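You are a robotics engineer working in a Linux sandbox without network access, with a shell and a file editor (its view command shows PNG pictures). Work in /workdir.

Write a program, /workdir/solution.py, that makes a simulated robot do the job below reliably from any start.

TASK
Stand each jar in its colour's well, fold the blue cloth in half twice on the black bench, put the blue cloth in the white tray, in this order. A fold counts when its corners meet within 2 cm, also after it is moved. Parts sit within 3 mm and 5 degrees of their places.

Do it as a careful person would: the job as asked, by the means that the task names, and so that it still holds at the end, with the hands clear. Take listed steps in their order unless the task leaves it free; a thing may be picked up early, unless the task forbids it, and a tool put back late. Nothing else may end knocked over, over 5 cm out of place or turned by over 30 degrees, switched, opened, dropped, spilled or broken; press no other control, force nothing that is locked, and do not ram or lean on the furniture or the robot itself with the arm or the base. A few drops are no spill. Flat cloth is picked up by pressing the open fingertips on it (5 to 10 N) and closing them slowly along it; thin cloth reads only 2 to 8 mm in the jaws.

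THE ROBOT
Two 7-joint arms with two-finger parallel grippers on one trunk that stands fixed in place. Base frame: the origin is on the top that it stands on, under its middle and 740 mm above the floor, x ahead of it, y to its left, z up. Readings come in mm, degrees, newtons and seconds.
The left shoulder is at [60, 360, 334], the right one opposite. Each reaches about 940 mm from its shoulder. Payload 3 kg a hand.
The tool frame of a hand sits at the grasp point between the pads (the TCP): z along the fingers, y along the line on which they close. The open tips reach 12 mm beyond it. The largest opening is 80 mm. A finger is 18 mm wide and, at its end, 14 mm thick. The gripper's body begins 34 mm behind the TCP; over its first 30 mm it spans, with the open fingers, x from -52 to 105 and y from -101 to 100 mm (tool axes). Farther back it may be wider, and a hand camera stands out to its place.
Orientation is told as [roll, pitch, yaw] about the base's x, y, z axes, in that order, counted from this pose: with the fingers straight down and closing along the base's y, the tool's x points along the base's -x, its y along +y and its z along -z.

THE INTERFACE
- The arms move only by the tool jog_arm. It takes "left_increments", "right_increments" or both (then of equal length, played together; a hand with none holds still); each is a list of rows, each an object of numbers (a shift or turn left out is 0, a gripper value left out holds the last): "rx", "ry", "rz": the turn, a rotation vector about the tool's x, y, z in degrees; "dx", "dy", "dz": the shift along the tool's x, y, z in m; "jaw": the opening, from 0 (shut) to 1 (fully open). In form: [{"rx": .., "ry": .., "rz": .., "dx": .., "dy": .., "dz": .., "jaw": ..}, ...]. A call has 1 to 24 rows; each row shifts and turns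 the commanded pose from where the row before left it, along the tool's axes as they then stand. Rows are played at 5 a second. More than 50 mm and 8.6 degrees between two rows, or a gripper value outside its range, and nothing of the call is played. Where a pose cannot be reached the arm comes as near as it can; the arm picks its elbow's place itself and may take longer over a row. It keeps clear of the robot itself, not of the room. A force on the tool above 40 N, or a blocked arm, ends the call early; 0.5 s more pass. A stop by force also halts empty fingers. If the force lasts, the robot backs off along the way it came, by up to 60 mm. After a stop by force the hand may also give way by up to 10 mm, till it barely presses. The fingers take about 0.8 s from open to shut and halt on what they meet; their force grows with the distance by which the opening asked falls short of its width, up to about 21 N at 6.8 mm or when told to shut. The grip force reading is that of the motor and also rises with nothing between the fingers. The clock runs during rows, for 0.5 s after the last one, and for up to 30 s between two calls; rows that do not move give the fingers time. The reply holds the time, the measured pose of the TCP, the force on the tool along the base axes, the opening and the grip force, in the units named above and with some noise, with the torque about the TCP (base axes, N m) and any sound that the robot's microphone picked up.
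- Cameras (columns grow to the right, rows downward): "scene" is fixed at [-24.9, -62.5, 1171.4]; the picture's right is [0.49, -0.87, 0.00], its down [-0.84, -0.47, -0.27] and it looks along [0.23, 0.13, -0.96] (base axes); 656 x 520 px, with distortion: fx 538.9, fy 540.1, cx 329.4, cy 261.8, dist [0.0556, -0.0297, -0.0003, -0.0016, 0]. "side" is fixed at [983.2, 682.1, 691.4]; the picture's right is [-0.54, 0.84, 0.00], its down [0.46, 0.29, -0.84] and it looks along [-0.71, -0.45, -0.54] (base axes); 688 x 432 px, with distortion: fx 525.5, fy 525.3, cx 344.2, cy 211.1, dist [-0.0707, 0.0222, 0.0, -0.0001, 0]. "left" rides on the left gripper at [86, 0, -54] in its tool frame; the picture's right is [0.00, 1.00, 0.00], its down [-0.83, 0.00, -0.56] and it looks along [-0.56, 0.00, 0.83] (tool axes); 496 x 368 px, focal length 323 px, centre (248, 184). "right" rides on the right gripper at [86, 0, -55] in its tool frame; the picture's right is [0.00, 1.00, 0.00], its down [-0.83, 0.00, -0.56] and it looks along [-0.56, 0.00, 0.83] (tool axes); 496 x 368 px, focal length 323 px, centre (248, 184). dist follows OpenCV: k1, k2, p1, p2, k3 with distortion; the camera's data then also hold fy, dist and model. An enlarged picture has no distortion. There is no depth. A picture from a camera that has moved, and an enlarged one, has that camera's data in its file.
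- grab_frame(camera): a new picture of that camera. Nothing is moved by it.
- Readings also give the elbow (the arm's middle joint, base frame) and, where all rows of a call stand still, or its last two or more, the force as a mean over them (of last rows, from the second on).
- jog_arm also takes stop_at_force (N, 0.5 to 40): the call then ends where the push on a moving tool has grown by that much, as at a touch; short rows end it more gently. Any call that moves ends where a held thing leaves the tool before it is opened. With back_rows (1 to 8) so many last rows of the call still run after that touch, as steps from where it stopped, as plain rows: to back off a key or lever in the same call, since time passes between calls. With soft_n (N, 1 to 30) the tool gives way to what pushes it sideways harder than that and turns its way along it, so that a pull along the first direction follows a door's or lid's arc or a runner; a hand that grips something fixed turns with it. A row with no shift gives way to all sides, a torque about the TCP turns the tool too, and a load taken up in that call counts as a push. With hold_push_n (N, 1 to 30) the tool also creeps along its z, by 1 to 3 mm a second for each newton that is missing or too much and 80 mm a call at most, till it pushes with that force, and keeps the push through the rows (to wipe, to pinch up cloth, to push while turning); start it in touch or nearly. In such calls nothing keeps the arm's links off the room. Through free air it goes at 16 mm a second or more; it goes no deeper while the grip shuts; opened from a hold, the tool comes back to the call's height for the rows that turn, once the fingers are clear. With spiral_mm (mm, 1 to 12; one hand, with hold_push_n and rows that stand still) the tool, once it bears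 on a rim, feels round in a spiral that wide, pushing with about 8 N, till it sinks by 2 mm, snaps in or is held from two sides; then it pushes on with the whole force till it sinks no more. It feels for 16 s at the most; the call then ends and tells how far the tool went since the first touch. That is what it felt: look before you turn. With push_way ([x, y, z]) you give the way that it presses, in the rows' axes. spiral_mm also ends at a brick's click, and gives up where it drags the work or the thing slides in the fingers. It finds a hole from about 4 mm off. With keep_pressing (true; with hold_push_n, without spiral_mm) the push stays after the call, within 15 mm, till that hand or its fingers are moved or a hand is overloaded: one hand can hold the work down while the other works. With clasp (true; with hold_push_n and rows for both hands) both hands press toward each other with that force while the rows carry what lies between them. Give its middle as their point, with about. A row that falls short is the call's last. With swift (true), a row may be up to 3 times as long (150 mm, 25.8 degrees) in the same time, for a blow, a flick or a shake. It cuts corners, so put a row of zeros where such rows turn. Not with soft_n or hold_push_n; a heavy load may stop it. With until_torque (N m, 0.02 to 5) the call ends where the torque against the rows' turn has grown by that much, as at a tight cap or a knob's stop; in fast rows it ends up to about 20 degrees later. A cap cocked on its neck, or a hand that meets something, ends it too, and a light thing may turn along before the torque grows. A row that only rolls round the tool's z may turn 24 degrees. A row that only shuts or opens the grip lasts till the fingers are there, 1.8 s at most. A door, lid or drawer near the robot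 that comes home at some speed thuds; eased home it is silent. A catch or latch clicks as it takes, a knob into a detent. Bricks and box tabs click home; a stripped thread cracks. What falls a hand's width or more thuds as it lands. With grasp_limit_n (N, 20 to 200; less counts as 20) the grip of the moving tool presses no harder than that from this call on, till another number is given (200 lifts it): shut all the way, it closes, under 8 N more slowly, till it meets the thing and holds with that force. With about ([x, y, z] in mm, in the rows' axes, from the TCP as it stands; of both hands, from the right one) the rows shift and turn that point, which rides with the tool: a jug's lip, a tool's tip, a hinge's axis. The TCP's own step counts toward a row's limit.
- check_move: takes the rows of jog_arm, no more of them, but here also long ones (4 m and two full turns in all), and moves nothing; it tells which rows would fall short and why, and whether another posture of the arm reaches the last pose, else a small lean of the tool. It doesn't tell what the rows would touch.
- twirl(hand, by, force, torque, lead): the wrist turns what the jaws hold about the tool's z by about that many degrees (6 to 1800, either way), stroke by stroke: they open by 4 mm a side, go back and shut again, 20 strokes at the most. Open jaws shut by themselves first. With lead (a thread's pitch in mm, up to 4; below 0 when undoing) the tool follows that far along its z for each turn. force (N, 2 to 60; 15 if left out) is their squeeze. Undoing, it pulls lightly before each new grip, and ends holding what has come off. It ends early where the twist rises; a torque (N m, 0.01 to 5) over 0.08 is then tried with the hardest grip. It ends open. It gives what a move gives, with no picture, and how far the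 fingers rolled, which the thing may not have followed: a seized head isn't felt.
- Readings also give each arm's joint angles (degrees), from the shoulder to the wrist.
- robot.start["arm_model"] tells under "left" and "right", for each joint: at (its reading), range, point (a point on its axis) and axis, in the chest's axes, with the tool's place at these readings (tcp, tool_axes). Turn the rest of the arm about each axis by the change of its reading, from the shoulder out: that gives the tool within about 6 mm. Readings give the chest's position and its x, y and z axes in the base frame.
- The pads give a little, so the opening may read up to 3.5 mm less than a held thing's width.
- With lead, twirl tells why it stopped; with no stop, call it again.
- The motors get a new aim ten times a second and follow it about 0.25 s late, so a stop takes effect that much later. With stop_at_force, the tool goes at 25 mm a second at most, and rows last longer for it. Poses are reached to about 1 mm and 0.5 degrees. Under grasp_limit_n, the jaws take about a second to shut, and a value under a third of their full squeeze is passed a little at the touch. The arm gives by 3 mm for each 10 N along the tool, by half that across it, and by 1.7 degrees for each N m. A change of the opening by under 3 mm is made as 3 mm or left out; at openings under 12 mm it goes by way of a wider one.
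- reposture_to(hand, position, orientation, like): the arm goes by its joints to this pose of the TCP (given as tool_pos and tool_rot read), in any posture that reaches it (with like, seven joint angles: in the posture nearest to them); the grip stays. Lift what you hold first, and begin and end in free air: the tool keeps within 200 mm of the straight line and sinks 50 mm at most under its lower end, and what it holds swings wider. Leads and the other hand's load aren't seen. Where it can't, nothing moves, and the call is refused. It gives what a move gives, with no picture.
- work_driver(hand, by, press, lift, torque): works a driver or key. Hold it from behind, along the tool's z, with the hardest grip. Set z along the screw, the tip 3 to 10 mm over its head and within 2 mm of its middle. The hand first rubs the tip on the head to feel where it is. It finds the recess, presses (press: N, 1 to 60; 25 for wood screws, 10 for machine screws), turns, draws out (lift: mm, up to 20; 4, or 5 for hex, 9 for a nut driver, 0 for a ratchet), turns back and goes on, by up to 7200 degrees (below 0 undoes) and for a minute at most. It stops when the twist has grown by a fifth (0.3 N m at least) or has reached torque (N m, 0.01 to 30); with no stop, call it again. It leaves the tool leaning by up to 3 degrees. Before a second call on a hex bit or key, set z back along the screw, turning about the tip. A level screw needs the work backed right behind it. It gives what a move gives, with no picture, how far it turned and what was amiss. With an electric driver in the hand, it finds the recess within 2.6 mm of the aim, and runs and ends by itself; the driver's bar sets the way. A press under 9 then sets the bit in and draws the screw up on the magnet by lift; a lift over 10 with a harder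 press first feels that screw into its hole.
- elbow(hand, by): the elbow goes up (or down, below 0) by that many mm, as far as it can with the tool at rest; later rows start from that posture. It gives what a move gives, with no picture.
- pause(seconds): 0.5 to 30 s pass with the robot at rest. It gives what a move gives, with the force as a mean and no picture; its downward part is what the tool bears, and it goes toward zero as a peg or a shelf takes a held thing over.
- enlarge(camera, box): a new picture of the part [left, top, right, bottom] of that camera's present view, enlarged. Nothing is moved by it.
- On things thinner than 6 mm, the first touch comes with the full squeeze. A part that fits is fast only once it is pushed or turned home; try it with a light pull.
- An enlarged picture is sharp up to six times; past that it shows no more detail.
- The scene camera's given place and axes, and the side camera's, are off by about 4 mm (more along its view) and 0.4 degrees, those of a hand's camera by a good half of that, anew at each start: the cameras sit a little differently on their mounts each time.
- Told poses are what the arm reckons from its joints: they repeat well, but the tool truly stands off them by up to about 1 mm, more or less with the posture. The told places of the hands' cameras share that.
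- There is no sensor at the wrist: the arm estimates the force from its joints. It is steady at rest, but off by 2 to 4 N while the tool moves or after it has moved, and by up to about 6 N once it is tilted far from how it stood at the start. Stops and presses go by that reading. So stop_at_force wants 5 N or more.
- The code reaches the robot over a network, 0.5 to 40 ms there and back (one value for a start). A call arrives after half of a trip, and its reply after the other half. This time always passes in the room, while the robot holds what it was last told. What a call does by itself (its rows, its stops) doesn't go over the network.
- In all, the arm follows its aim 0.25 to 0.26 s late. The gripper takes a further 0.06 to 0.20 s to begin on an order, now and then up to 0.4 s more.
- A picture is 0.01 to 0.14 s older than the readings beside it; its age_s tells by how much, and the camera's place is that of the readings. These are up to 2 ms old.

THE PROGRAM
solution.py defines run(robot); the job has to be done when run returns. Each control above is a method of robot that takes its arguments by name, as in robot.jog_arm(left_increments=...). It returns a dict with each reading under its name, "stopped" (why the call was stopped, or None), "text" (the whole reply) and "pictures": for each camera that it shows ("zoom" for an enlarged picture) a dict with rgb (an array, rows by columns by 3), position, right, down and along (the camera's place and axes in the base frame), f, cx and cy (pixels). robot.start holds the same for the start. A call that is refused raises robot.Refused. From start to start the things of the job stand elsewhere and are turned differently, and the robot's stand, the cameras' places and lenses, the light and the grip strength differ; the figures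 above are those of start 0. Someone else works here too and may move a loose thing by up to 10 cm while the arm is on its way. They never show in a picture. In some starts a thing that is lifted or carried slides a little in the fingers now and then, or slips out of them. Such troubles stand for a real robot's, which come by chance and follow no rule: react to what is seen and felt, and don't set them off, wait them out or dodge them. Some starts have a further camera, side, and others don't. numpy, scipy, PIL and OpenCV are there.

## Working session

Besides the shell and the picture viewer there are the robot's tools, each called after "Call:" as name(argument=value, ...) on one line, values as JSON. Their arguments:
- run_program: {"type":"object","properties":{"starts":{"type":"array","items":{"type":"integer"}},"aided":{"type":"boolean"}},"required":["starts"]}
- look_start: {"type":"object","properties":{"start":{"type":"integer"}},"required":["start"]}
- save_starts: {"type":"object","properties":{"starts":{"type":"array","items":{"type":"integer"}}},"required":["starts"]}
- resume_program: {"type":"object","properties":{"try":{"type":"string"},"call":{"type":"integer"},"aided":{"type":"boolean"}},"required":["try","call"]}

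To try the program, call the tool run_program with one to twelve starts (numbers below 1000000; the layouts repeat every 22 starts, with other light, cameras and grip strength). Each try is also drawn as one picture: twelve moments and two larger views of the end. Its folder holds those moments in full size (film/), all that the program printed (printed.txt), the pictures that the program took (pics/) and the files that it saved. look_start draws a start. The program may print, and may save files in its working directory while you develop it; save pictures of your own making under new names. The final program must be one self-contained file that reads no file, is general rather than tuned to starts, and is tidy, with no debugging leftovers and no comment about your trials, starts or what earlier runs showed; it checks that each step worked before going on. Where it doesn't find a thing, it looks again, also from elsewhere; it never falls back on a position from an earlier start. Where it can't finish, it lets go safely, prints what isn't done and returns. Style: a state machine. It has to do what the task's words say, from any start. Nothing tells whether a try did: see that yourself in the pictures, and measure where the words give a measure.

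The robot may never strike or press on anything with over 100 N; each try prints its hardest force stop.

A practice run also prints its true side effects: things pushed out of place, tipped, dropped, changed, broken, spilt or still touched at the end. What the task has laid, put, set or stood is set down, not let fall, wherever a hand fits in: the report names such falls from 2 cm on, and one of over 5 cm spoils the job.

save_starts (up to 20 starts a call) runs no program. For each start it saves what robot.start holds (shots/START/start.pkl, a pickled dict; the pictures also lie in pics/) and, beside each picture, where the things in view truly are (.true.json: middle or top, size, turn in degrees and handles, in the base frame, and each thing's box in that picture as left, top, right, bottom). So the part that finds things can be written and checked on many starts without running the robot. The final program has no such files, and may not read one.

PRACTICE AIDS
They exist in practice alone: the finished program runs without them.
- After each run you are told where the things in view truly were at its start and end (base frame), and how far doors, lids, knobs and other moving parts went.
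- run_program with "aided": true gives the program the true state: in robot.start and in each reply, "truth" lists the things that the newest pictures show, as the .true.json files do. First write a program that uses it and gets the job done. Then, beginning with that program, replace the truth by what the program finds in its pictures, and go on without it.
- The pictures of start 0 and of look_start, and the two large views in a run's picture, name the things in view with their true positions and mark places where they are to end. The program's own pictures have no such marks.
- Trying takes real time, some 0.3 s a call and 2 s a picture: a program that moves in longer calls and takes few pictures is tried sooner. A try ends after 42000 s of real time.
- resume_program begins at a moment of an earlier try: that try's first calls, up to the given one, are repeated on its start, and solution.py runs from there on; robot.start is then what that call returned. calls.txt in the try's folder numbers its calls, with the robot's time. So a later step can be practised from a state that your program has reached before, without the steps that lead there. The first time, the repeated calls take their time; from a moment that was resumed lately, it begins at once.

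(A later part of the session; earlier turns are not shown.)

```bash
cd /workdir; cat src/10_head.py src/20_view.py src/30_arms.py
```

```text
"""Stand the jars in their wells, fold the blue cloth twice and put it in the tray.

Lengths are mm, angles degrees, and places are in the robot's base frame, whose z = 0 is the
bench top. The job is two state machines, JarSteps and then ClothSteps: every state does one
step, checks it and names the state that follows.
"""
import math
from collections import namedtuple

import cv2
import numpy as np
from scipy.optimize import least_squares
from scipy.spatial.transform import Rotation, Slerp

HANDS = ("left", "right")
OTHER = {"left": "right", "right": "left"}
SIDE = {"left": 1.0, "right": -1.0}
EASY_YAW = {"left": -65.0, "right": 65.0}    # the middle of each wrist's range over the bench

FULL_OPENING = 80.0
TIP = 12.0                                   # how far the fingertips reach beyond the TCP
CAMERA_PLACE = np.array([86.0, 0.0, -54.0])  # of a hand's camera, in tool axes
CAMERA_LEAN = 34.0                           # the tool's pitch at which it looks straight down
UP = np.array([0.0, 0.0, 1.0])

HUES = {"green": 123.0, "yellow": 49.0, "red": 2.0, "purple": 271.0, "blue": 214.0}
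JAR_COLOURS = ("green", "yellow", "red", "purple")
JAR_HEIGHT, LID_HEIGHT, LID_RADIUS, FOOT_RADIUS = 44.0, 10.0, 17.0, 14.7
HOLDER_TOP, WELL_FLOOR, RING_RADIUS = 24.0, 6.0, 24.0
JAR_GRIP_Z, LYING_GRIP_Z, TRAVEL_Z = 38.0, 18.5, 130.0
CLOTH_SIDE, CLOTH_THICKNESS = 312.0, 1.9
TRAY_SIDE, TRAY_RIM, TRAY_FLOOR = 240.0, 30.0, 4.0
WORK_MIDDLE = np.array([350.0, 150.0])


class Trouble(Exception):
    """A step did not go as meant; the state machine lets go and starts that part afresh."""


# ---------------------------------------------------------------- geometry

Pose = namedtuple("Pose", "p R")


def attitude(yaw=0.0, pitch=0.0, roll=0.0):
    """The tool's axes as columns; all zero is fingers down, closing along the base's y."""
    turn = Rotation.from_euler("xyz", [roll, pitch, yaw], degrees=True)
    return turn.as_matrix() @ np.diag([-1.0, 1.0, -1.0])


def at(xy, z, R):
    return Pose(np.array([xy[0], xy[1], z], float), R)


def turned(R, yaw=0.0, lean=0.0):
    """The tool's axes turned about the vertical, then leant so that the fingers point to -x."""
    return Rotation.from_euler("zy", [yaw, lean], degrees=True).as_matrix() @ R


def shifted(pose, by):
    return Pose(pose.p + by, pose.R)


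def norm(v):
    return float(np.linalg.norm(v))


def unit(v):
    return np.asarray(v, float) / max(norm(v), 1e-9)


def heading(v):
    return math.degrees(math.atan2(v[1], v[0]))


def towards(angle):
    return np.array([math.cos(math.radians(angle)), math.sin(math.radians(angle))])


def wrapped(angle):
    return (angle + 180.0) % 360.0 - 180.0


def angle_between(R, S):
    return math.degrees(Rotation.from_matrix(R.T @ S).magnitude())


def area(outline):
    return cv2.contourArea(np.float32(outline))


def gap_to_line(points, start, end):
    """How far each point is from the stretch between start and end."""
    share = np.clip((points - start) @ (end - start) / max(norm(end - start) ** 2, 1e-9), 0, 1)
    return np.linalg.norm(points - start - share[:, None] * (end - start), axis=1)


def line_through(points):
    """A point on the line that fits these points, and its direction from the first to the last."""
    middle = points.mean(0)
    direction = np.linalg.svd(points - middle, full_matrices=False)[2][0]
    return middle, direction if direction @ (points[-1] - points[0]) >= 0 else -direction


def left_of(direction):
    return np.array([-direction[1], direction[0]])


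def looking_at(point, distance, yaw, pitch=CAMERA_LEAN):
    """The tool pose whose camera has the point in the middle of its picture."""
    R = attitude(yaw, pitch)
    lean = math.radians(CAMERA_LEAN)
    along = R @ np.array([-math.sin(lean), 0.0, math.cos(lean)])
    return Pose(np.asarray(point, float) - distance * along - R @ CAMERA_PLACE, R)


def circle(centre, radius, axis=UP, count=48):
    first = unit(np.cross(axis, [0.36, 0.48, 0.8]))
    angles = np.linspace(0, 2 * np.pi, count, endpoint=False)[:, None]
    return centre + radius * (np.cos(angles) * first + np.sin(angles) * np.cross(axis, first))


# ---------------------------------------------------------------- pictures

class View:
    """One picture with its camera; `fix` corrects the camera's told place and axes."""

    def __init__(self, picture, fix=np.zeros(6)):
        self.picture = picture
        self.rgb = picture["rgb"]
        self.size = np.array(self.rgb.shape[1::-1])
        self.focal = np.array([picture["f"], picture.get("fy", picture["f"])])
        self.middle = np.array([picture["cx"], picture["cy"]]) - 0.5
        self.dist = np.asarray(picture.get("dist", np.zeros(5)), float)
        axes = np.column_stack([picture["right"], picture["down"], picture["along"]])
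        self.place = np.asarray(picture["position"], float) + axes @ fix[:3]
        self.axes = axes @ Rotation.from_rotvec(fix[3:], degrees=True).as_matrix()
        self._hsv = None

    def project(self, points):
        local = (np.atleast_2d(points) - self.place) @ self.axes
        flat = local[:, :2] / np.maximum(local[:, 2:], 1e-3)
        if self.dist.any():
            rays = np.column_stack([flat, np.ones(len(flat))])
            flat = cv2.projectPoints(rays, np.zeros(3), np.zeros(3), np.eye(3), self.dist)[0][:, 0]
        return self.middle + self.focal * flat

    def rays(self, pixels):
        flat = (np.atleast_2d(pixels).astype(float) - self.middle) / self.focal
        if self.dist.any():
            flat = cv2.undistortPoints(flat[:, None], np.eye(3), self.dist)[:, 0]
        return np.column_stack([flat, np.ones(len(flat))]) @ self.axes.T

    def on_level(self, pixels, z):
        """Where the rays through these pixels meet the level plane at height z."""
        rays = self.rays(pixels)
        return self.place + rays * ((z - self.place[2]) / np.minimum(rays[:, 2], -1e-3))[:, None]

    def shows(self, pixels, margin=1.0):
        return np.all((pixels >= margin) & (pixels <= self.size - 1 - margin), axis=-1)

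    @property
    def hsv(self):
        """Hue, saturation and value after the colour cast is taken out."""
        if self._hsv is None:
            rgb = cv2.GaussianBlur(self.rgb.astype(np.float32), (0, 0), 0.6)
            pixels = rgb[::3, ::3].reshape(-1, 3)
            high, low = pixels.max(1), pixels.min(1)
            grey = pixels[(high - low < 0.35 * high) & (high > 30) & (high < 235)]
            cast = np.median(grey / grey.mean(1, keepdims=True), 0) if len(grey) > 50 else 1.0
            self._hsv = cv2.cvtColor((rgb / cast / 255).astype(np.float32), cv2.COLOR_RGB2HSV)
        return self._hsv

    def mask(self, colour):
        hue, saturation, value = np.moveaxis(self.hsv, 2, 0)
        near = np.abs(wrapped(hue - HUES[colour])) < 22
        if colour == "blue":
            return near & (saturation > 0.3) & (saturation * value > 0.05)
        return near & (saturation > 0.22) & (saturation * value > 0.09)

    def outlines(self, colour, least=12):
        mask = cv2.morphologyEx(self.mask(colour).astype(np.uint8), cv2.MORPH_CLOSE, np.ones((3, 3)))
        found, _ = cv2.findContours(mask, cv2.RETR_EXTERNAL, cv2.CHAIN_APPROX_NONE)
        return [c[:, 0].astype(float) for c in found if len(c) >= least]

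    def value_at(self, points):
        pixels = self.project(points)
        pixels = np.rint(pixels[self.shows(pixels)]).astype(int)
        return self.hsv[pixels[:, 1], pixels[:, 0]]

    def brightness_map(self, xs, ys, z):
        """The brightness on a level grid, rows by x; NaN where it is out of view or blue."""
        grid = np.array(np.meshgrid(xs, ys, [z], indexing="ij")).reshape(3, -1).T
        pixels = np.float32(self.project(grid)).reshape(len(xs), len(ys), 2)
        brightness = np.where(self.mask("blue"), np.float32("nan"), self.hsv[..., 2])
        return cv2.remap(brightness, pixels, None, cv2.INTER_LINEAR, borderValue=math.nan)


FAN = np.array([towards(a) for a in range(0, 360, 10)])


def fit_outline(view, outline, model, guess, extra=lambda q: ()):
    """Fits a convex shape, model(parameters) -> points, to an outline by its extent in all
    directions; extra(parameters) gives further errors to keep small. Returns the parameters
    and the misfit in mm that most directions stay within."""
    reach = outline @ FAN.T
    free = view.shows(outline[reach.argmax(0)])
    if free.sum() < len(FAN) / 2:
        return np.asarray(guess, float), math.inf
    seen = reach.max(0)[free]
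    scale = norm(model(guess).mean(0) - view.place) / view.focal[0]

    def misfit(q):
        bleed = 0.6 + 1.4 * math.tanh(q[-1])  # of the colour past the true edge, in pixels
        gaps = (view.project(model(q[:-1])) @ FAN[free].T).max(0) + bleed - seen
        return np.concatenate([gaps * scale, extra(q[:-1]), [0.3 * q[-1]]])

    fit = least_squares(misfit, [*guess, 0.0], loss="cauchy", f_scale=0.5 + 0.5 * scale, max_nfev=30)
    return fit.x[:-1], float(np.percentile(np.abs(fit.fun[:len(seen)]), 75)) / max(1.0, scale)


def best_fit(view, colour, height, model, tolerance):
    """The place of the patch of that colour that fits model(xy) best, or None."""
    best = None
    for outline in view.outlines(colour):
        xy, misfit = fit_outline(view, outline, model, view.on_level(outline, height).mean(0)[:2])
        if misfit < tolerance:
            best, tolerance = xy, misfit
    return best


def lid_points(top, axis=UP):
    return np.vstack([circle(top, LID_RADIUS - 0.6, axis), circle(top - axis, LID_RADIUS, axis),
                      circle(top - LID_HEIGHT * axis, LID_RADIUS, axis)])


def find_ring(view, colour):
    """The middle of that colour's well, or None."""
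    return best_fit(view, colour, HOLDER_TOP, lambda xy: circle([*xy, HOLDER_TOP], RING_RADIUS), 0.7)


def find_lid(view, colour, top=JAR_HEIGHT):
    """The axis of that colour's jar if it stands upright with its top at that height."""
    return best_fit(view, colour, top, lambda xy: lid_points(np.array([*xy, top])), 1.2)


def find_lying_jar(view, colour):
    """The middle of that colour's lid and the heading from the jar's foot to it, or None: a jar
    on its side shows as a band of colour with a white body to one side."""
    body, flanks = (np.array([(back, way * aside) for back in range(10, 35, 4) for aside in asides
                              for way in (1, -1)]) for asides in ((3, 8, 13), (20, 24)))
    best, least = None, 0.55
    for outline in view.outlines(colour):
        centre, sides, _ = cv2.minAreaRect(np.float32(view.on_level(outline, LID_RADIUS)[:, :2]))
        if not 28 < max(sides) < 48:
            continue

        def whiteness(marks, angle):
            xy = centre - marks @ np.array([towards(angle), towards(angle + 90)])
            _, saturation, value = view.value_at(np.insert(xy, 2, LID_RADIUS, axis=1)).T
            return np.sum((saturation < 0.25) & (value > 0.6 * np.percentile(view.hsv[::4, ::4, 2], 99.8))) / len(xy)

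        angles = np.arange(0.0, 360.0, 4.0)
        scores = np.array([whiteness(body, a) - 0.7 * whiteness(flanks, a) for a in angles])
        if scores.max() > least:
            least = scores.max()
            best = np.array(centre), heading(sum(map(towards, angles[scores > least - 0.1])))
    return best


def find_lying_lid(view, colour, axis):
    """The middle of that colour's lid if its jar lies with that heading from foot to lid."""
    along = np.append(towards(axis), 0.0)
    return best_fit(view, colour, LID_RADIUS,
                    lambda xy: lid_points([*xy, LID_RADIUS] + LID_HEIGHT / 2 * along, along), 1.5)


def find_seated_jar(view, colour):
    """The middle of that colour's well if that colour's lid stands over it, else None."""
    def lid(xy):
        return lid_points(np.array([*xy, WELL_FLOOR + JAR_HEIGHT]))

    xy = best_fit(view, colour, HOLDER_TOP,
                  lambda xy: np.vstack([lid(xy), circle([*xy, HOLDER_TOP], RING_RADIUS)]), 1.2)
    if xy is None:
        return None
    hole = view.value_at(np.vstack([circle([*xy, HOLDER_TOP], r) for r in (6, 12)]))[:, 2]
    ring = view.value_at(circle([*xy, HOLDER_TOP], RING_RADIUS - 2.5))[:, 2]
    return xy if len(hole) and np.percentile(hole, 25) > 0.5 * np.median(ring) else None


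def foot_offset(view, pose, drop):
    """How far the foot of the jar in the fingers, `drop` below the TCP, stands off the TCP's
    plumb line. It is told by the white body's end against the dark; None if none is seen."""
    near = unit(np.append((view.place - pose.p)[:2], 0.0))
    spans = np.arange(FOOT_RADIUS - 16, FOOT_RADIUS + 12, 0.1)
    edges = []
    for aside in (-3.0, 0.0, 3.0):
        line = pose.p - drop * UP + aside * np.cross(UP, near) + spans[:, None] * near
        _, saturation, value = view.value_at(line).T
        white = value * (1 - saturation)
        dark = np.flatnonzero(white < 0.55 * np.median(white[:30]))
        if len(white) == len(spans) and len(dark) and dark[0] > 30:
            edges.append(spans[dark[0]] - math.sqrt(FOOT_RADIUS ** 2 - aside ** 2))
    return float(np.median(edges)) * near[:2] if len(edges) > 1 else None


def calibrated(pictures):
    """The correction of a hand's camera that makes its views of the wells agree."""
    sightings = []
    for picture in pictures:
        view = View(picture)
        for colour in JAR_COLOURS:
            xy = find_ring(view, colour)
            if xy is not None and view.shows(view.project(circle([*xy, HOLDER_TOP], RING_RADIUS))).all():
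                sightings.append((colour, picture, xy, view.project([*xy, HOLDER_TOP])))
    colours = sorted({s[0] for s in sightings})
    if len(sightings) < len(colours) + 4:
        return None

    def misfit(q):
        wells = dict(zip(colours, q[6:].reshape(-1, 2)))
        gaps = [View(picture, q[:6]).on_level(pixel, HOLDER_TOP)[0, :2] - wells[colour]
                for colour, picture, _, pixel in sightings]
        return np.concatenate([np.ravel(gaps) / 0.3, q[:3] / (2.0, 2.0, 3.5), q[3:6] / 0.35])

    guess = [np.mean([s[2] for s in sightings if s[0] == c], 0) for c in colours]
    fit = least_squares(misfit, np.concatenate([np.zeros(6), *guess]))
    return fit.x[:6] if np.abs(fit.fun).max() < 6 else None


def find_cloth(view, z=CLOTH_THICKNESS):
    """The outline of the largest blue thing, carried onto that level, or None."""
    outlines = [view.on_level(o, z)[:, :2] for o in view.outlines("blue", 60)]
    outlines = [o for o in outlines if np.abs(o.mean(0) - WORK_MIDDLE).max() < 600]
    return max(outlines, key=area, default=None)


def find_bench_edge(view):
    """The x of the bench's front edge, seen from above it as a step in brightness, or None."""
    xs = view.place[0] + np.arange(20.0, 220.0, 0.5)
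    seen = view.brightness_map(xs, view.place[1] + np.arange(-300.0, 300.0, 4.0), 0.0)
    steps = np.log((seen[8:] + 0.02) / (seen[:-8] + 0.02))
    rows = np.isfinite(steps).sum(1) > 20
    profile = np.zeros(len(steps))
    profile[rows] = np.abs(np.nanmedian(steps[rows], 1))
    peak = (np.abs(np.arange(len(profile)) - profile.argmax()) < 12) & (profile > 0.5 * profile.max())
    return float(np.average(xs[4:-4][peak], weights=profile[peak])) if profile.max() > 0.12 else None


Tray = namedtuple("Tray", "middle turn")


def find_tray(view, about):
    """The white square near that place whose rim stands out from the bench all round, or None."""
    marks = np.arange(-420.0, 421.0, 4.0)
    seen = view.brightness_map(about[0] + marks, about[1] + marks, TRAY_RIM)
    known = np.isfinite(seen)
    if known.sum() < 2000:
        return None
    dark, bright = np.percentile(seen[known], (8, 95))
    white = np.float32(np.where(known, np.sign(seen - (0.55 * dark + 0.45 * bright)), 0))
    x, y = np.meshgrid(*[np.arange(-200.0, 201.0, 4.0)] * 2, indexing="ij")
    best, least = None, 0.5
    for turn in np.arange(0.0, 90.0, 2.0):
        c, s = towards(turn)
        out = np.maximum(np.abs(c * x + s * y), np.abs(c * y - s * x)) - TRAY_SIDE / 2
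        rim, round_it = (out < 0) & (out > -30), (out > 0) & (out < 20)
        score = cv2.filter2D(white, -1, np.float32(rim / rim.sum() - round_it / round_it.sum()) / 2,
                             borderType=cv2.BORDER_CONSTANT)
        if score.max() > least:
            best, least = Tray(about + marks[list(np.unravel_index(score.argmax(), score.shape))], turn), score.max()
    DEV.log("tray", best, least)  # DEV
    return best


def outside_tray(tray, points):
    """How far each point lies outside the tray's rim; below zero within it."""
    axes = np.column_stack([towards(tray.turn), towards(tray.turn + 90)])
    return np.abs((points - tray.middle) @ axes).max(-1) - TRAY_SIDE / 2


def find_lower_corner(view, near, outward, z):
    """The corner of the cloth on the bench that lies near that place and points that way, given
    as the signs of x and y; None if it is not seen."""
    outlines = [view.on_level(o, z)[:, :2] for o in view.outlines("blue", 40)]
    points = (np.vstack([np.zeros((0, 2)), *outlines]) - near) * outward
    points = points[np.abs(points).max(1) < 70]
    if len(points) < 30:
        return None
    tip = points[points.sum(1).argmax()]
    reaches = []
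    for axis in (0, 1):
        strips = np.floor((tip - points)[:, 1 - axis] / 6)
        reaches.append([points[strips == k, axis].max() for k in range(5) if (strips == k).any()])
    return near + outward * np.array([np.median(r) for r in reaches]) if min(map(len, reaches)) > 2 else None


Corner = namedtuple("Corner", "index xy inward angle")


class Shape:
    """The cloth's outline on the bench, as evenly spaced points going anticlockwise."""
    SPACING = 2.0

    def __init__(self, outline):
        if cv2.contourArea(np.float32(outline), oriented=True) < 0:
            outline = outline[::-1]
        smooth = sum(np.roll(outline, k, 0) for k in range(-2, 3)) / 5
        closed = np.vstack([smooth, smooth[:1]])
        run = np.append(0, np.cumsum(np.linalg.norm(np.diff(closed, axis=0), axis=1)))
        marks = np.arange(0, run[-1], self.SPACING)
        self.points = np.column_stack([np.interp(marks, run, c) for c in closed.T])
        self.area = area(self.points)
        middle, sides, self.turn = cv2.minAreaRect(np.float32(self.points))
        self.middle, self.sides = np.array(middle), np.array(sides)

    def stretch(self, index, length):
        """The points from that one on for that length; backwards if it is negative."""
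        steps = np.arange(int(abs(length) / self.SPACING) + 1) * int(np.sign(length))
        return self.points[(index + steps) % len(self.points)]

    def corner_at(self, index):
        xy = self.points[index]
        ahead, back = (unit(self.stretch(index, way)[-8:].mean(0) - xy) for way in (44, -44))
        angle = (heading(back) - heading(ahead)) % 360
        return Corner(index, xy, towards(heading(ahead) + angle / 2), angle)

    def corners(self, widest=125):
        every = [self.corner_at(index) for index in range(len(self.points))]
        angles = np.array([corner.angle for corner in every])
        sharpest = np.min([np.roll(angles, k) for k in range(-15, 16)], 0)
        return [c for c, least in zip(every, sharpest) if c.angle == least and c.angle < widest]

    def ends(self):
        """The two points of the outline that are farthest apart, as corners."""
        gaps = np.linalg.norm(self.points[:, None] - self.points, axis=2)
        return [self.corner_at(index) for index in np.unravel_index(gaps.argmax(), gaps.shape)]

    def nearest(self, xy):
        return int(np.linalg.norm(self.points - xy, axis=1).argmin())

    def farthest(self, direction):
        return int((self.points @ direction).argmax())

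    def side(self, first, second):
        """The points from one index on to the other."""
        return self.stretch(first, (second - first) % len(self.points) * self.SPACING)

    def box(self):
        """The indices of the corners of a cloth that lies square to the bench: front right,
        front left, back left and back right."""
        return [self.farthest(towards(angle)) for angle in (-45, 45, 135, -135)]

    def box_corners(self):
        """Those corners, as the meeting points of the sides' last stretches."""
        return np.array([self.inset(index, 1, 0.0, 0.0)[0] for index in self.box()])

    def inset(self, index, way, first, second):
        """The point so far inside the two sides that leave a corner, that way and the other,
        and the direction of the second side."""
        lines = [line_through(self.stretch(index, sense * 70)[4:]) for sense in (way, -way)]
        inward = np.array([sense * left_of(line[1]) for sense, line in zip((way, -way), lines)])
        depths = [normal @ line[0] + depth for normal, line, depth in zip(inward, lines, (first, second))]
        return np.linalg.lstsq(inward, depths, rcond=None)[0], lines[1][1]
# ---------------------------------------------------------------- moving

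def increment(start, end):
    shift = start.R.T @ (end.p - start.p) / 1000.0
    turn = Rotation.from_matrix(start.R.T @ end.R).as_rotvec(degrees=True)
    return dict(zip(("dx", "dy", "dz", "rx", "ry", "rz"), map(float, (*shift, *turn))))


def yaw_of(hand, R):
    """The tool's yaw, counted within the range that this hand's wrist turns through."""
    return wrapped(heading(R[:, 1]) - 90 - EASY_YAW[hand]) + EASY_YAW[hand]


def between(hand, start, end, count):
    """Evenly spaced poses up to `end`, turning the way that keeps the wrist in its range."""
    shares = np.arange(1, count + 1) / count
    first, last = yaw_of(hand, start.R), yaw_of(hand, end.R)
    leans = Slerp([0, 1], Rotation.from_matrix([turned(start.R, -first), turned(end.R, -last)]))
    return [Pose(start.p + share * (end.p - start.p), turned(lean, first + share * (last - first)))
            for share, lean in zip(shares, leans(shares).as_matrix())]


def rows_needed(hand, start, end, step):
    poses = [start] + between(hand, start, end, 8)
    turn = 8 * max(angle_between(a.R, b.R) for a, b in zip(poses, poses[1:]))
    return max(1, math.ceil(max(norm(end.p - start.p) / step, turn / 8.4) - 1e-6))


def wrist_room(hand, pose):
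    """How far the wrist is outside the zone about the arm's foot in which the arm would fold
    up and swing its elbow back towards the wall."""
    fingers = pose.R[:, 2]
    flange = pose.p - 207 * fingers - [60, 360 * SIDE[hand], 0]
    out = unit(flange * [1, 1, 0])
    wrist = flange - 88 * unit(out - (out @ fingers) * fingers)
    return wrist @ out - np.interp(wrist[2], (230, 334, 450, 560), (198, 226, 240, 272))


def eased(hand, pose):
    """The pose, with the fingers leant towards the arm's foot as far as the wrist needs."""
    axis = np.cross(UP, unit((pose.p - [60, 360 * SIDE[hand], 0]) * [1, 1, 0]))
    for lean in np.arange(0.0, 61.0, 1.5):
        leant = Pose(pose.p, Rotation.from_rotvec(lean * axis, degrees=True).as_matrix() @ pose.R)
        if wrist_room(hand, leant) >= 0:
            break
    return leant


class Arms:
    """Both arms and their cameras, driven by poses in the base frame."""

    def __init__(self, robot):
        self.robot = robot
        self.readings = dict(robot.start)
        self.aim = {hand: self.pose(hand) for hand in HANDS}
        self.fix = {}

    def pose(self, hand):
        roll, pitch, yaw = self.readings[hand + "_tool_rot"]
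        return Pose(np.array(self.readings[hand + "_tool_pos"], float), attitude(yaw, pitch, roll))

    def opening(self, hand):
        return self.readings[hand + "_opening"]

    def push(self, hand):
        return self.readings[hand + "_wrist_force"][2]

    def note(self, reply):
        """Keeps a reply's readings; an aim that was not reached gives way to the true pose,
        unless the hand is just held back by what it presses on."""
        self.readings.update(reply)
        for hand in HANDS:
            pose, aim = self.pose(hand), self.aim[hand]
            give = 0.0 if reply["stopped"] else 0.4 * max(self.push(hand) - 1.5, 0.0)
            if norm(pose.p - aim.p) > 1.5 + give or angle_between(pose.R, aim.R) > 0.8 + give / 3:
                self.aim[hand] = pose
        DEV.reply(self, reply)  # DEV
        return reply["stopped"]

    def look(self, camera):
        reply = self.robot.grab_frame(camera=camera)
        DEV.picture(self, camera, reply)  # DEV
        return View(reply["pictures"][camera], self.fix.get(camera, np.zeros(6)))

    def can_reach(self, ways):
        """Whether each hand in {hand: [poses]} can follow its way from where it is."""
        if any(wrist_room(hand, pose) < -5 for hand, way in ways.items() for pose in way):
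            return False
        rows = {}
        for hand, way in ways.items():
            track = [self.aim[hand]]
            for pose in way:
                track += between(hand, track[-1], pose, 2)
            rows[hand + "_increments"] = [increment(a, b) for a, b in zip(track, track[1:])]
        reply = self.robot.check_move(**rows)
        DEV.log("   check", reply["text"][:150]) if "short" in reply["text"] else None  # DEV
        return not any("fall short" in key for key in reply)

    def play(self, ways, step=48.0, opening=None, ease=False, **options):
        """Takes the hands together through their poses, at most `step` mm a row; with `ease`
        they lean where their wrists need it. Returns why the robot stopped early, or None."""
        tracks = {hand: [self.aim[hand]] for hand in ways}
        for leg in zip(*ways.values()):
            ends = dict(zip(ways, leg))
            count = max(rows_needed(hand, tracks[hand][-1], end, step) for hand, end in ends.items())
            for hand, end in ends.items():
                tracks[hand] += between(hand, tracks[hand][-1], end, count)
        if ease:
            leant = {hand: [eased(hand, pose) for pose in track[1:]] for hand, track in tracks.items()}
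            return self.play(leant, step + 0.5, opening, **options)
        rows = {hand: [increment(a, b) for a, b in zip(track, track[1:])]
                for hand, track in tracks.items()}
        if opening is not None:
            for hand in rows:
                wanted = opening[hand] if isinstance(opening, dict) else opening
                rows[hand][0]["jaw"] = wanted / FULL_OPENING
        total = len(next(iter(rows.values())))
        for first in range(0, total, 24):
            last = min(first + 24, total)
            for hand in rows:
                self.aim[hand] = tracks[hand][last]
            call = {hand + "_increments": rows[hand][first:last] for hand in rows}
            stopped = self.note(self.robot.jog_arm(**call, **options))
            if stopped:
                return stopped
            if any(norm(self.pose(hand).p - tracks[hand][last].p) > 8 for hand in rows):
                DEV.log("SHORT", len(rows[hand][first:last]), [l for l in DEV.text.splitlines() if not l.startswith(("left_", "right_", "chest"))])  # DEV
                return "fell short"
        return None

    def move(self, ways, **options):
        stopped = self.play(ways, **options)
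        if stopped:
            raise Trouble("a move ended early: %s" % stopped)

    def go(self, hand, *poses, **options):
        self.move({hand: list(poses)}, **options)

    def feel(self, hand, pose, force, step=5.0):
        """Moves gently towards the pose; tells whether something was met on the way."""
        return bool(self.play({hand: [pose]}, step=step, stop_at_force=force))

    def rise(self, z, *hands):
        """Takes these hands straight up, as far as they are below that height."""
        low = [hand for hand in hands if self.aim[hand].p[2] < z - 1]
        if low:
            self.move({hand: [at(self.aim[hand].p, z, self.aim[hand].R)] for hand in low})

    def grip(self, opening, *hands):
        rows = {hand + "_increments": [{"jaw": opening / FULL_OPENING}] for hand in hands}
        self.note(self.robot.jog_arm(**rows))

    def close_slowly(self, hand):
        """Shuts the fingers 4 mm a row; a slight rocking keeps each row from waiting on them."""
        openings = [*np.arange(self.opening(hand) - 4, 12, -4), 0, 0, 0, 0]
        rows = [{"dx": 0.0002 * (-1) ** k, "jaw": float(o) / FULL_OPENING} for k, o in enumerate(openings)]
        return self.note(self.robot.jog_arm(**{hand + "_increments": rows}))

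    def raise_elbows(self):
        """An elbow that has drifted down and outward keeps its hand from coming near the trunk."""
        for hand in HANDS:
            if self.readings[hand + "_elbow"][2] < 600:
                self.note(self.robot.elbow(hand=hand, by=200))

    def untwist(self, hand):
        """Brings an arm whose upper part has wound itself up back to its plain posture. The
        hand ends where it is, and must be in free air."""
        if abs(self.readings[hand + "_joint angles"][2]) > 40:
            now = self.aim[hand]
            swing = -SIDE[hand] * heading(now.p - [60, 360 * SIDE[hand], 0])
            like = [swing, 0, 0, 135, 0, 45, swing + SIDE[hand] * yaw_of(hand, now.R)]
            try:
                self.note(self.robot.reposture_to(hand=hand, position=self.readings[hand + "_tool_pos"],
                                                  orientation=self.readings[hand + "_tool_rot"], like=like))
                DEV.log("untwisted", hand, self.readings[hand + "_joint angles"], like)  # DEV
            except self.robot.Refused as refusal:
                DEV.log("WARN untwist refused", refusal)  # DEV
                self.raise_elbows()

    def wait(self, seconds):
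        self.note(self.robot.pause(seconds=seconds))
```

```bash
cd /workdir; cat src/40_jars.py
```

```text
# ---------------------------------------------------------------- the jars

PARKED = {hand: at((490, 600 * SIDE[hand]), 400, attitude()) for hand in HANDS}
SURVEYS = [{"left": at((x, left), z, attitude(0, CAMERA_LEAN)),
            "right": at((x, right), z, attitude(0, CAMERA_LEAN))}
           for x, left, right, z in ((440, 420, -110, 360), (510, 200, -260, 300),
                                     (380, 540, 60, 400), (400, 260, -200, 440))]
CALIBRATION_VIEWS = {  # yaw, pitch and distance
    "left": ((-10, 34, 450), (-30, 10, 180), (-130, 15, 180), (-140, 15, 380), (-80, 30, 260), (-100, 0, 220)),
    "right": ((10, 34, 450), (10, 25, 190), (-60, 25, 200), (-60, 34, 380), (50, 20, 260), (0, 10, 240))}


class JarSteps:
    """The states that stand the jars in their wells. The left hand does it; the right one
    only brings a jar nearer that the left cannot reach."""

    def __init__(self, arms):
        self.arms = arms
        self.wells, self.jars = {}, {}
        self.put, self.seated = set(), set()
        self.heap = None
        self.colour = self.hand = self.well_attitude = None
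        self.surveys = 0

    def note_wells(self, view):
        for colour in set(JAR_COLOURS) - self.seated:
            ring = find_ring(view, colour)
            if ring is not None:
                self.wells[colour] = ring

    def note_jars(self, view):
        """Notes of each jar in view whether it is in its well, or else where it stands."""
        for colour in JAR_COLOURS:
            well = find_seated_jar(view, colour)
            if well is not None and colour in self.put:
                self.wells[colour] = well
                self.seated.add(colour)
                self.jars.pop(colour, None)
            elif (lid := find_lid(view, colour)) is not None:
                self.seated.discard(colour)
                self.jars[colour] = lid
            elif colour not in self.seated and (lying := find_lying_jar(view, colour)):
                self.jars.setdefault(colour, lying[0])

    def obstacles(self):
        """Rows of x, y and radius for all that stands about, but for the jar in work."""
        discs = [(*xy, LID_RADIUS) for colour, xy in self.jars.items() if colour != self.colour]
        discs += [(*xy, 48.0) for xy in self.wells.values()]
        if self.heap is not None:
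            discs += [(*xy, 0.0) for xy in self.heap[::4]]
        return np.array(discs)

    def room(self, start, end):
        discs = self.obstacles()
        return (gap_to_line(discs[:, :2], start, end) - discs[:, 2]).min()

    def survey(self):
        """Looks over the bench with both hands' cameras, from another place each time."""
        arms = self.arms
        poses = SURVEYS[self.surveys % len(SURVEYS)]
        self.surveys += 1
        arms.rise(TRAVEL_Z + 50, *HANDS)
        arms.move({hand: [poses[hand]] for hand in HANDS}, opening=60)
        for hand in HANDS:
            arms.untwist(hand)
        views = [arms.look(hand) for hand in ("right", "left")]
        for view in views:
            self.note_wells(view)
        for view in views:
            self.note_jars(view)
        self.heap = max((o for o in map(find_cloth, views) if o is not None), key=area, default=None)
        DEV.log("survey", list(self.wells), list(self.jars), self.seated)  # DEV
        if len(self.wells) < len(JAR_COLOURS):
            return self.survey
        return self.calibrate

    def calibrate(self):
        """Views the wells from several sides to learn how each hand's camera truly sits."""
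        arms = self.arms
        middle = np.append(np.mean(list(self.wells.values()), 0), HOLDER_TOP)
        for hand in [hand for hand in ("right", "left") if hand not in arms.fix]:
            self.park(OTHER[hand])
            pictures = []
            for yaw, pitch, distance in CALIBRATION_VIEWS[hand]:
                pose = eased(hand, looking_at(middle, distance, yaw, pitch))
                if arms.can_reach({hand: [pose]}) and not arms.play({hand: [pose]}):
                    pictures.append(arms.look(hand).picture)
                if len(pictures) > 3 and (fix := calibrated(pictures)) is not None:
                    arms.fix[hand] = fix
                    DEV.log("fix", hand, fix, len(pictures))  # DEV
                    for picture in pictures:
                        self.note_wells(View(picture, fix))
                    break
        return self.choose_jar if "left" in arms.fix else self.survey

    def park(self, hand):
        if norm(self.arms.aim[hand].p - PARKED[hand].p) > 20:
            self.arms.rise(TRAVEL_Z + 50, hand)
            self.arms.go(hand, PARKED[hand])
            self.arms.untwist(hand)

    def choose_jar(self):
        """Takes next the jar that has the most room about it."""
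        if len(self.seated) == len(JAR_COLOURS):
            return self.check_jars
        if not self.jars:
            return self.survey

        def room_about(colour):
            self.colour = colour
            return self.room(self.jars[colour], self.jars[colour])

        self.colour = max(self.jars, key=room_about)
        return self.approach_jar

    def grasp_attitudes(self, hand, xy):
        """Ways to turn the hand over a jar: those with room for the fingers come first."""
        def merit(yaw):
            reach = 37 * towards(yaw + 90)
            room = min(self.room(xy + reach, xy + reach), self.room(xy - reach, xy - reach))
            return min(room, 30) - 0.05 * abs(yaw + 100 * SIDE[hand])

        yaws = [SIDE[hand] * yaw for yaw in range(-180, 1, 15)]
        return [attitude(yaw) for yaw in sorted(yaws, key=merit, reverse=True)]

    def come_over(self, xy, z, attitudes):
        """Brings over that place the first hand that can go down to z there in one of
        attitudes(hand); tells whether there is one."""
        arms = self.arms
        for hand in HANDS:
            self.park(OTHER[hand])
            now = arms.aim[hand]
            for R in attitudes(hand):
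                way = [at(now.p, max(now.p[2], TRAVEL_Z), now.R), at(xy, TRAVEL_Z, R), at(xy, 85, R)]
                if arms.can_reach({hand: way + [at(xy, z, R)]}):
                    self.hand = hand
                    arms.go(hand, *way, opening=60)
                    return True
        return False

    def approach_jar(self):
        xy = self.jars[self.colour]
        if not self.come_over(xy, JAR_GRIP_Z, lambda hand: self.grasp_attitudes(hand, xy)):
            del self.jars[self.colour]
            raise Trouble("no hand reaches the %s jar" % self.colour)
        return self.grasp_jar

    def grasp_jar(self):
        """Looks before the fingers go down and again before they shut."""
        arms, hand, colour = self.arms, self.hand, self.colour
        R, expected = arms.aim[hand].R, self.jars.pop(colour)
        view = arms.look(hand)
        xy = find_lid(view, colour)
        if xy is None:
            arms.go(hand, eased(hand, looking_at([*expected, LID_RADIUS], 260, yaw_of(hand, R), 25)))
            return self.grasp_lying_jar
        self.jars[colour] = xy
        if norm(xy - expected) > 15:
            return self.approach_jar
        arms.go(hand, at(xy, 62, R))
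        met = arms.feel(hand, at(xy, JAR_GRIP_Z, R), 8)
        between_fingers = find_lid(arms.look(hand), colour)
        DEV.log("grasp", colour, xy, between_fingers, met)  # DEV
        if arms.pose(hand).p[2] > JAR_GRIP_Z + 4 or (between_fingers is not None and norm(between_fingers - xy) > 6):
            arms.go(hand, at(xy, 85, R))
            return self.grasp_jar
        arms.grip(0, hand)
        if not self.holds_jar():
            raise Trouble("the %s jar is not in the fingers" % colour)
        del self.jars[colour]
        return self.carry_jar if hand == "left" else self.bring_jar_nearer

    def grasp_lying_jar(self):
        """Takes a jar that lies on its side by the lid. Where there is room the hand leans over
        the lid's top, so that it can turn the jar upright."""
        arms, colour = self.arms, self.colour
        view = arms.look(self.hand)
        lying = find_lying_jar(view, colour)
        if lying is None or find_lid(view, colour) is not None:
            self.note_jars(view)
            return self.survey
        lid, axis = lying
        xy = lid - 4 * towards(axis)

        def easy(hand, *yaws):
            return [yaw for yaw in yaws if abs(wrapped(yaw + 80 * SIDE[hand])) <= 91]

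        leaning = (self.room(lid + 50 * towards(axis), lid + 110 * towards(axis)) > 25 and self.come_over(
            xy, LYING_GRIP_Z, lambda hand: [attitude(yaw, -24) for yaw in easy(hand, axis + 180) if hand == "left"]))
        if not (leaning or self.come_over(xy, LYING_GRIP_Z, lambda hand: map(attitude, easy(hand, axis, axis + 180)))):
            raise Trouble("no hand reaches the %s jar" % colour)
        hand, R = self.hand, arms.aim[self.hand].R
        seen = find_lying_lid(arms.look(hand), colour, axis)
        DEV.log("lying", lid, axis, seen, leaning, hand)  # DEV
        if seen is None or norm(seen - lid) > 12:
            return self.survey
        xy = seen - 3 * towards(axis)
        arms.go(hand, at(xy, 52, R), opening=54)
        arms.feel(hand, at(xy, LYING_GRIP_Z, R), 8)
        arms.grip(0, hand)
        if not self.holds_jar():
            raise Trouble("the %s jar is not in the fingers" % colour)
        spot = max((np.array([450.0, y]) for y in range(-150, 251, 20)),
                   key=lambda spot: min(self.room(spot - [110, 0], spot), 60) - 0.02 * norm(spot - xy))
        if leaning:
            self.set_jar_down(spot, attitude(0, 62), JAR_GRIP_Z - 3)
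        else:
            self.set_jar_down(spot, turned(R, 175 - axis), LYING_GRIP_Z)
        return self.approach_jar

    def holds_jar(self):
        return abs(self.arms.opening(self.hand) - 2 * LID_RADIUS) < 4.5

    def carrying_way(self, goal, R, z=JAR_GRIP_Z):
        """The way to a place with the jar in hand: round what stands about and just off the
        bench, or over it where there is no such way."""
        now = self.arms.aim[self.hand]
        start = now.p[:2]

        def clear(via):
            return min(self.room(start + min(norm(via - start), 20) * unit(via - start), via),
                       self.room(via, goal)) > 42

        vias = [np.array([x, y], float) for x in range(290, 491, 25) for y in range(-350, 201, 25)]
        vias = [(start + goal) / 2] + sorted(vias, key=lambda via: norm(via - start) + norm(goal - via))
        via = next(filter(clear, vias), None)
        if via is None or now.p[2] > z + 25:
            return [at(start, z + 55, now.R), at(goal, z + 55, R)]
        halfway = between(self.hand, now, at(goal, z, R), 2)[0]
        return [at(start, z + 10, now.R), at(via, z + 10, halfway.R), at(goal, z + 10, R)]

    def set_jar_down(self, spot, R, z):
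        """Sets the jar in hand down there by feel, and backs off along the fingers."""
        arms, hand = self.arms, self.hand
        arms.go(hand, *self.carrying_way(spot, R, max(z, JAR_GRIP_Z)), at(spot, z + 10, R), step=35.0)
        arms.feel(hand, at(spot, z - 0.5, R), 6, step=2.0)
        arms.grip(60, hand)
        arms.go(hand, shifted(arms.aim[hand], -45 * R[:, 2]))
        arms.rise(TRAVEL_Z, hand)
        self.jars[self.colour] = spot

    def bring_jar_nearer(self):
        """Stands the jar in hand on the nearest free spot that the left hand can come to."""
        now = self.arms.aim[self.hand]
        spots = [np.array([x, y], float) for x in range(290, 451, 20) for y in range(-150, 151, 20)]
        spot = max(spots, key=lambda xy: min(self.room(xy, xy), 70) - 0.02 * norm(xy - now.p[:2]))
        self.set_jar_down(spot, now.R, JAR_GRIP_Z)
        return self.approach_jar

    def carry_jar(self):
        arms, well = self.arms, self.wells[self.colour]
        before = well + [95, 0]
        over = HOLDER_TOP + JAR_GRIP_Z + 13
        for yaw in (-120, -105, -135, -90, -70):
            R = attitude(yaw)
            way = self.carrying_way(before, R)
            height = max(over, way[-1].p[2])
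            way += [at(before, height, R), at(well, height, R), at(well, over, R)]
            if arms.can_reach({"left": way + [at(well, WELL_FLOOR + JAR_GRIP_Z, R)]}):
                arms.go("left", *way, step=35.0)
                return self.seat_jar
        raise Trouble("the %s well is out of reach" % self.colour)

    def seat_jar(self):
        """Sets the jar's foot over the ring by sight and lowers it by feel."""
        arms, colour = self.arms, self.colour
        R, drop = arms.aim["left"].R, JAR_GRIP_Z
        for nudge in ((0, 0), (0, 0), (1.5, 0), (-1.5, 0), (0, 1.5), (0, -1.5)):
            if not self.holds_jar():
                raise Trouble("the %s jar has slipped out" % colour)
            view, expected = arms.look("left"), self.wells[colour]
            self.note_wells(view)
            offset = foot_offset(view, arms.pose("left"), drop)
            DEV.log("seat", colour, expected, self.wells[colour], offset)  # DEV
            if norm(self.wells[colour] - expected) > 10:
                arms.rise(JAR_GRIP_Z + 62, "left")
                return self.carry_jar
            xy = self.wells[colour] + R[:2, :2] @ nudge - (0 if offset is None else offset)
            arms.go("left", at(xy, HOLDER_TOP + drop + 5, R))
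            if not arms.feel("left", at(xy, HOLDER_TOP + drop - 6, R), 6, step=2.0):
                arms.feel("left", at(xy, WELL_FLOOR + drop, R), 7, step=2.5)
            z = arms.pose("left").p[2]
            if z < WELL_FLOOR + drop + 7 and self.holds_jar():
                return self.release_jar
            drop = max(JAR_GRIP_Z, z - HOLDER_TOP)
            arms.rise(HOLDER_TOP + drop + 13, "left")
        raise Trouble("the %s jar does not go in" % colour)

    def release_jar(self):
        arms = self.arms
        arms.grip(46, "left")
        self.put.add(self.colour)
        arms.rise(TRAVEL_Z, "left")
        view = arms.look("left")
        self.note_wells(view)
        self.note_jars(view)
        DEV.log("released", self.colour, self.seated, self.jars, {k: (t["centre"], t["tilt"]) for k, t in DEV.truth.items() if "jar" in k})  # DEV
        return self.choose_jar

    def check_jars(self):
        """Looks down on the holder once more, to see all four jars in their wells."""
        arms = self.arms
        middle = np.append(np.mean(list(self.wells.values()), 0), HOLDER_TOP)
        arms.go("left", looking_at(middle, 260, -50, 25))
        self.seated.clear()
        view = arms.look("left")
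        self.note_wells(view)
        self.note_jars(view)
        DEV.log("check", self.wells, self.seated, self.jars)  # DEV
        return None if len(self.seated) == len(JAR_COLOURS) else self.survey

    def give_up(self):
        self.recover()
        for hand in HANDS:
            self.park(hand)

    def recover(self):
        """Puts down a jar that is still held, and looks afresh."""
        if self.hand and self.holds_jar():
            self.bring_jar_nearer()
        elif self.hand:
            self.arms.grip(50, self.hand)
        return self.survey
```

```bash
cd /workdir; cat src/50_cloth.py
```

```text
# ---------------------------------------------------------------- handling the cloth

HOVER_Z, HANG_Z = 105.0, 305.0
OVERHANG, INSET = 22.0, 15.0   # of an edge that is to be scooped, and of the fingers from its ends
SCOOP_LEAN, TOE = 55.0, 12.0
HANDS_APART = 200.0            # the least distance between the hands
ASIDE = {hand: at((520, 480 * SIDE[hand]), 360, attitude(-90 * SIDE[hand])) for hand in HANDS}

Manner = namedtuple("Manner", "opening inset z crosswise")
MANNERS = (Manner(46.0, 17.0, 12.3, False), Manner(56.0, 22.0, 11.5, False),
           Manner(50.0, 18.0, 11.3, True), Manner(64.0, 24.0, 10.8, True))
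Pinch = namedtuple("Pinch", "xy closing anchor")  # closing is a heading; anchor is on the outline


def hold(hand, xy, z, line=90.0, lean=0.0, toe=0.0, low=0.0):
    """The pose with the fingertips at that place, closing across a line that heads from the
    right hand to the left. The fingers lean to point to that line's left and toe in along it.
    With `low`, half the opening, the place is that of the lower fingertip."""
    toed = Rotation.from_euler("x", -SIDE[hand] * toe, degrees=True).as_matrix() @ attitude(-90 * SIDE[hand])
    R = turned(turned(toed, 0, lean), line - 90)
    return shifted(at(xy, z, R), low * np.sign(R[2, 1]) * R[:, 1] - TIP * R[:, 2])


def pair(middle, z, span, line=90.0, lean=0.0, toe=0.0):
    return {hand: hold(hand, middle + SIDE[hand] * span / 2 * towards(line), z, line, lean, toe)
            for hand in HANDS}


def through(*stations):
    """Each hand's way through stations that are given as {hand: pose}."""
    return {hand: [station[hand] for station in stations] for hand in stations[0]}


def pinch_at_corner(shape, near, closing, manner):
    """A pinch along the weave at the corner near that place; on the bias the cloth would only
    shear. A sharp point is several layers, and is taken across."""
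    corner = min(shape.corners(150), key=lambda c: norm(c.xy - near), default=None)
    if corner is None or norm(corner.xy - near) > 45:
        return pinch_at_edge(shape, near, closing, manner)
    choices = [shape.inset(corner.index, way, manner.opening / 2 + 3, manner.inset) for way in (1, -1)]
    xy, along = max(choices, key=lambda choice: abs(choice[1] @ towards(closing)))
    if norm(xy - corner.xy) > manner.opening + 6:
        return Pinch(corner.xy + 30 * corner.inward, heading(corner.inward) + 90, corner.xy)
    return Pinch(xy, heading(along), corner.xy)


def pinch_at_edge(shape, near, closing, manner):
    """A pinch that gathers the edge near that place into a ridge."""
    index = shape.nearest(near)
    middle, along = line_through(shape.stretch(index - 12, 48))
    if norm(middle - near) > 45:
        raise Trouble("the cloth's edge is not where it was seen")
    return Pinch(middle + (manner.opening / 2 + 3) * left_of(along), heading(along) + 90, middle)


def clear_of_tray(tray, pose):
    """The pose, raised till the gripper's body clears the tray's rim and the bench."""
    face = [(x, y, -34) for x in np.linspace(-52, 105, 27) for y in np.linspace(-101, 101, 35)]
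    points = pose.p + face @ pose.R.T
    least = np.where(np.abs(outside_tray(tray, points[:, :2])) < 10, TRAY_RIM + 3, 5)
    return shifted(pose, max((least - points[:, 2]).max(), 0.0) * UP)


def shape_in(view, z=CLOTH_THICKNESS):
    outline = find_cloth(view, z)
    if outline is None or area(outline) < 900:
        raise Trouble("the cloth is not in view")
    return Shape(outline)


class ClothHands:
    """What the hands do with the cloth: pinch, slide, scoop, carry and let go of it."""

    def __init__(self, arms):
        self.arms = arms
        self.holding = set()

    def lifted(self, hand, z=HOVER_Z):
        now = self.arms.aim[hand]
        return eased(hand, at(now.p, max(now.p[2], z), now.R))

    def step_aside(self, hand):
        if norm(self.arms.aim[hand].p - ASIDE[hand].p) > 20:
            self.arms.go(hand, self.lifted(hand), ASIDE[hand], ease=True)
            self.arms.untwist(hand)

    def look_down(self, xy, distance):
        """The left camera's view straight down on that place, with the right hand out of it."""
        self.step_aside("right")
        self.arms.go("left", self.lifted("left"), looking_at([*xy, 0.0], distance, 0), opening=FULL_OPENING, ease=True)
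        self.arms.untwist("left")
        return self.arms.look("left")

    def look_from_side(self, hand, xy, distance):
        """The cloth's shape about that place, seen from above and from this hand's own side."""
        pose = looking_at([*xy, 0.0], distance, -90 * SIDE[hand], 18)
        self.arms.go(hand, self.lifted(hand), pose, opening=FULL_OPENING, ease=True)
        return shape_in(self.arms.look(hand))

    def keep_apart(self, hand, xy):
        if norm(xy - self.arms.aim[OTHER[hand]].p[:2]) < HANDS_APART - 12:
            raise Trouble("the hands would come too close")

    def over(self, hand, pinch, yaw):
        """The hand above a pinch, turned the way round that is nearer to that yaw."""
        turn = (pinch.closing - yaw) % 180 - 90
        return attitude(yaw + turn)

    def pinch(self, hand, plan, shape, near, line=90.0):
        """Pinches where plan() says, looking again from close above, till the cloth stays in
        the fingers. The hand is turned as near as may be to holding it across that line."""
        arms = self.arms
        for manner in MANNERS:
            pinch = plan(shape, near, line + (0 if manner.crosswise else 90), manner)
            R = self.over(hand, pinch, line - 90 - 90 * SIDE[hand])
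            self.keep_apart(hand, pinch.xy)
            arms.go(hand, self.lifted(hand), at(pinch.xy, HOVER_Z, R), opening=manner.opening, ease=True)
            pinch = plan(shape_in(arms.look(hand)), pinch.anchor, pinch.closing, manner)
            self.keep_apart(hand, pinch.xy)
            if self.gather(hand, at(pinch.xy, manner.z, self.over(hand, pinch, yaw_of(hand, R)))):
                self.holding.add(hand)
                return
            arms.go(hand, self.lifted(hand), opening=manner.opening)
            shape, near = shape_in(arms.look(hand)), pinch.anchor
        raise Trouble("the cloth does not come up in the fingers")

    def gather(self, hand, pose):
        """Presses the open fingertips on the cloth, closes them slowly along it and lifts a
        little; tells whether the cloth is in them."""
        arms = self.arms
        arms.go(hand, at(pose.p, 34, pose.R))
        if arms.feel(hand, pose, 14):
            pose = at(pose.p, max(pose.p[2], arms.pose(hand).p[2] - 1.5), pose.R)
        for _ in range(4):
            arms.play({hand: [pose]}, step=4.0)
            if not arms.close_slowly(hand) or arms.opening(hand) < 12:
                break
        pressed = arms.opening(hand)  # DEV
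        arms.play({hand: [shifted(pose, 26 * UP)]}, opening=0, step=13.0)
        DEV.log("pinched", hand, pose.p, round(yaw_of(hand, pose.R)), pressed, arms.opening(hand))  # DEV
        return self.has_cloth(hand)

    def has_cloth(self, hand):
        return 0.8 < self.arms.opening(hand) < 25

    def carry(self, *stations, step=35.0):
        """Takes the hands through these stations, each {hand: pose}, and checks their hold."""
        self.arms.move(through(*stations), step=step, ease=True)
        if not all(map(self.has_cloth, self.holding)):
            raise Trouble("the cloth has slipped out")

    def span(self):
        return norm((self.arms.aim["left"].p - self.arms.aim["right"].p)[:2])

    def let_go(self, *hands, away=(0.0, 0.0)):
        self.arms.grip(44, *hands)
        self.holding -= set(hands)
        self.arms.move({hand: [eased(hand, shifted(self.arms.aim[hand], [*away, rise])) for rise in (30, 90)]
                        for hand in hands})

    def draw_off(self, shift, *hands):
        """Opens leaning fingers a little and draws them from under the edge they held."""
        self.arms.grip(16, *hands)
        self.holding.clear()
        for by, step in ((shift, 9.0), (80 * UP, 30.0)):
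            self.arms.move({hand: [shifted(self.arms.aim[hand], by)] for hand in hands}, step=step, ease=True)

    def slide(self, way, layers, opening, legs=1):
        """Presses lightly on the cloth and slides it. way(share, z) is the hands' station at
        that share of the way, with the fingertips at that height."""
        arms, z = self.arms, 1.25 * layers - 0.4
        arms.move(through({hand: self.lifted(hand) for hand in way(0, z)}, way(0, 95), way(0, z + 14)),
                  opening=opening)
        arms.move(through(way(0, z)), step=5.0)
        arms.move(through(*[way((leg + 1) / legs, z) for leg in range(legs)]), step=7.0)
        DEV.log("slid", [arms.push(hand) for hand in HANDS])  # DEV
        arms.move(through(way(1, 45)))

    def scoop(self, lanes, edge):
        """Takes cloth that overhangs the bench's edge by its faces, each hand at its y: the
        lower finger comes in beneath it and rises just clear of the bench."""
        arms = self.arms

        def way(*stops):
            return {hand: [hold(hand, (edge + out, y), z, 90, SCOOP_LEAN,
                                np.clip(17 - 0.08 * SIDE[hand] * y, 8, 22), low) for out, z, low in stops]
                    for hand, y in lanes.items()}

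        arms.move({hand: [self.lifted(hand), *poses]
                   for hand, poses in way((31, 110, 0), (51, -32, 28)).items()}, opening=56)
        arms.move(way((7, -32, 28)), step=15.0)
        arms.move(way((8, -2, 28)), step=10.0)
        arms.grip(28, *lanes)
        arms.move(way((7, 2, 14)), step=12.0)
        arms.grip(0, *lanes)
        self.holding = set(lanes)
        DEV.log("scooped", [arms.opening(hand) for hand in lanes])  # DEV
```

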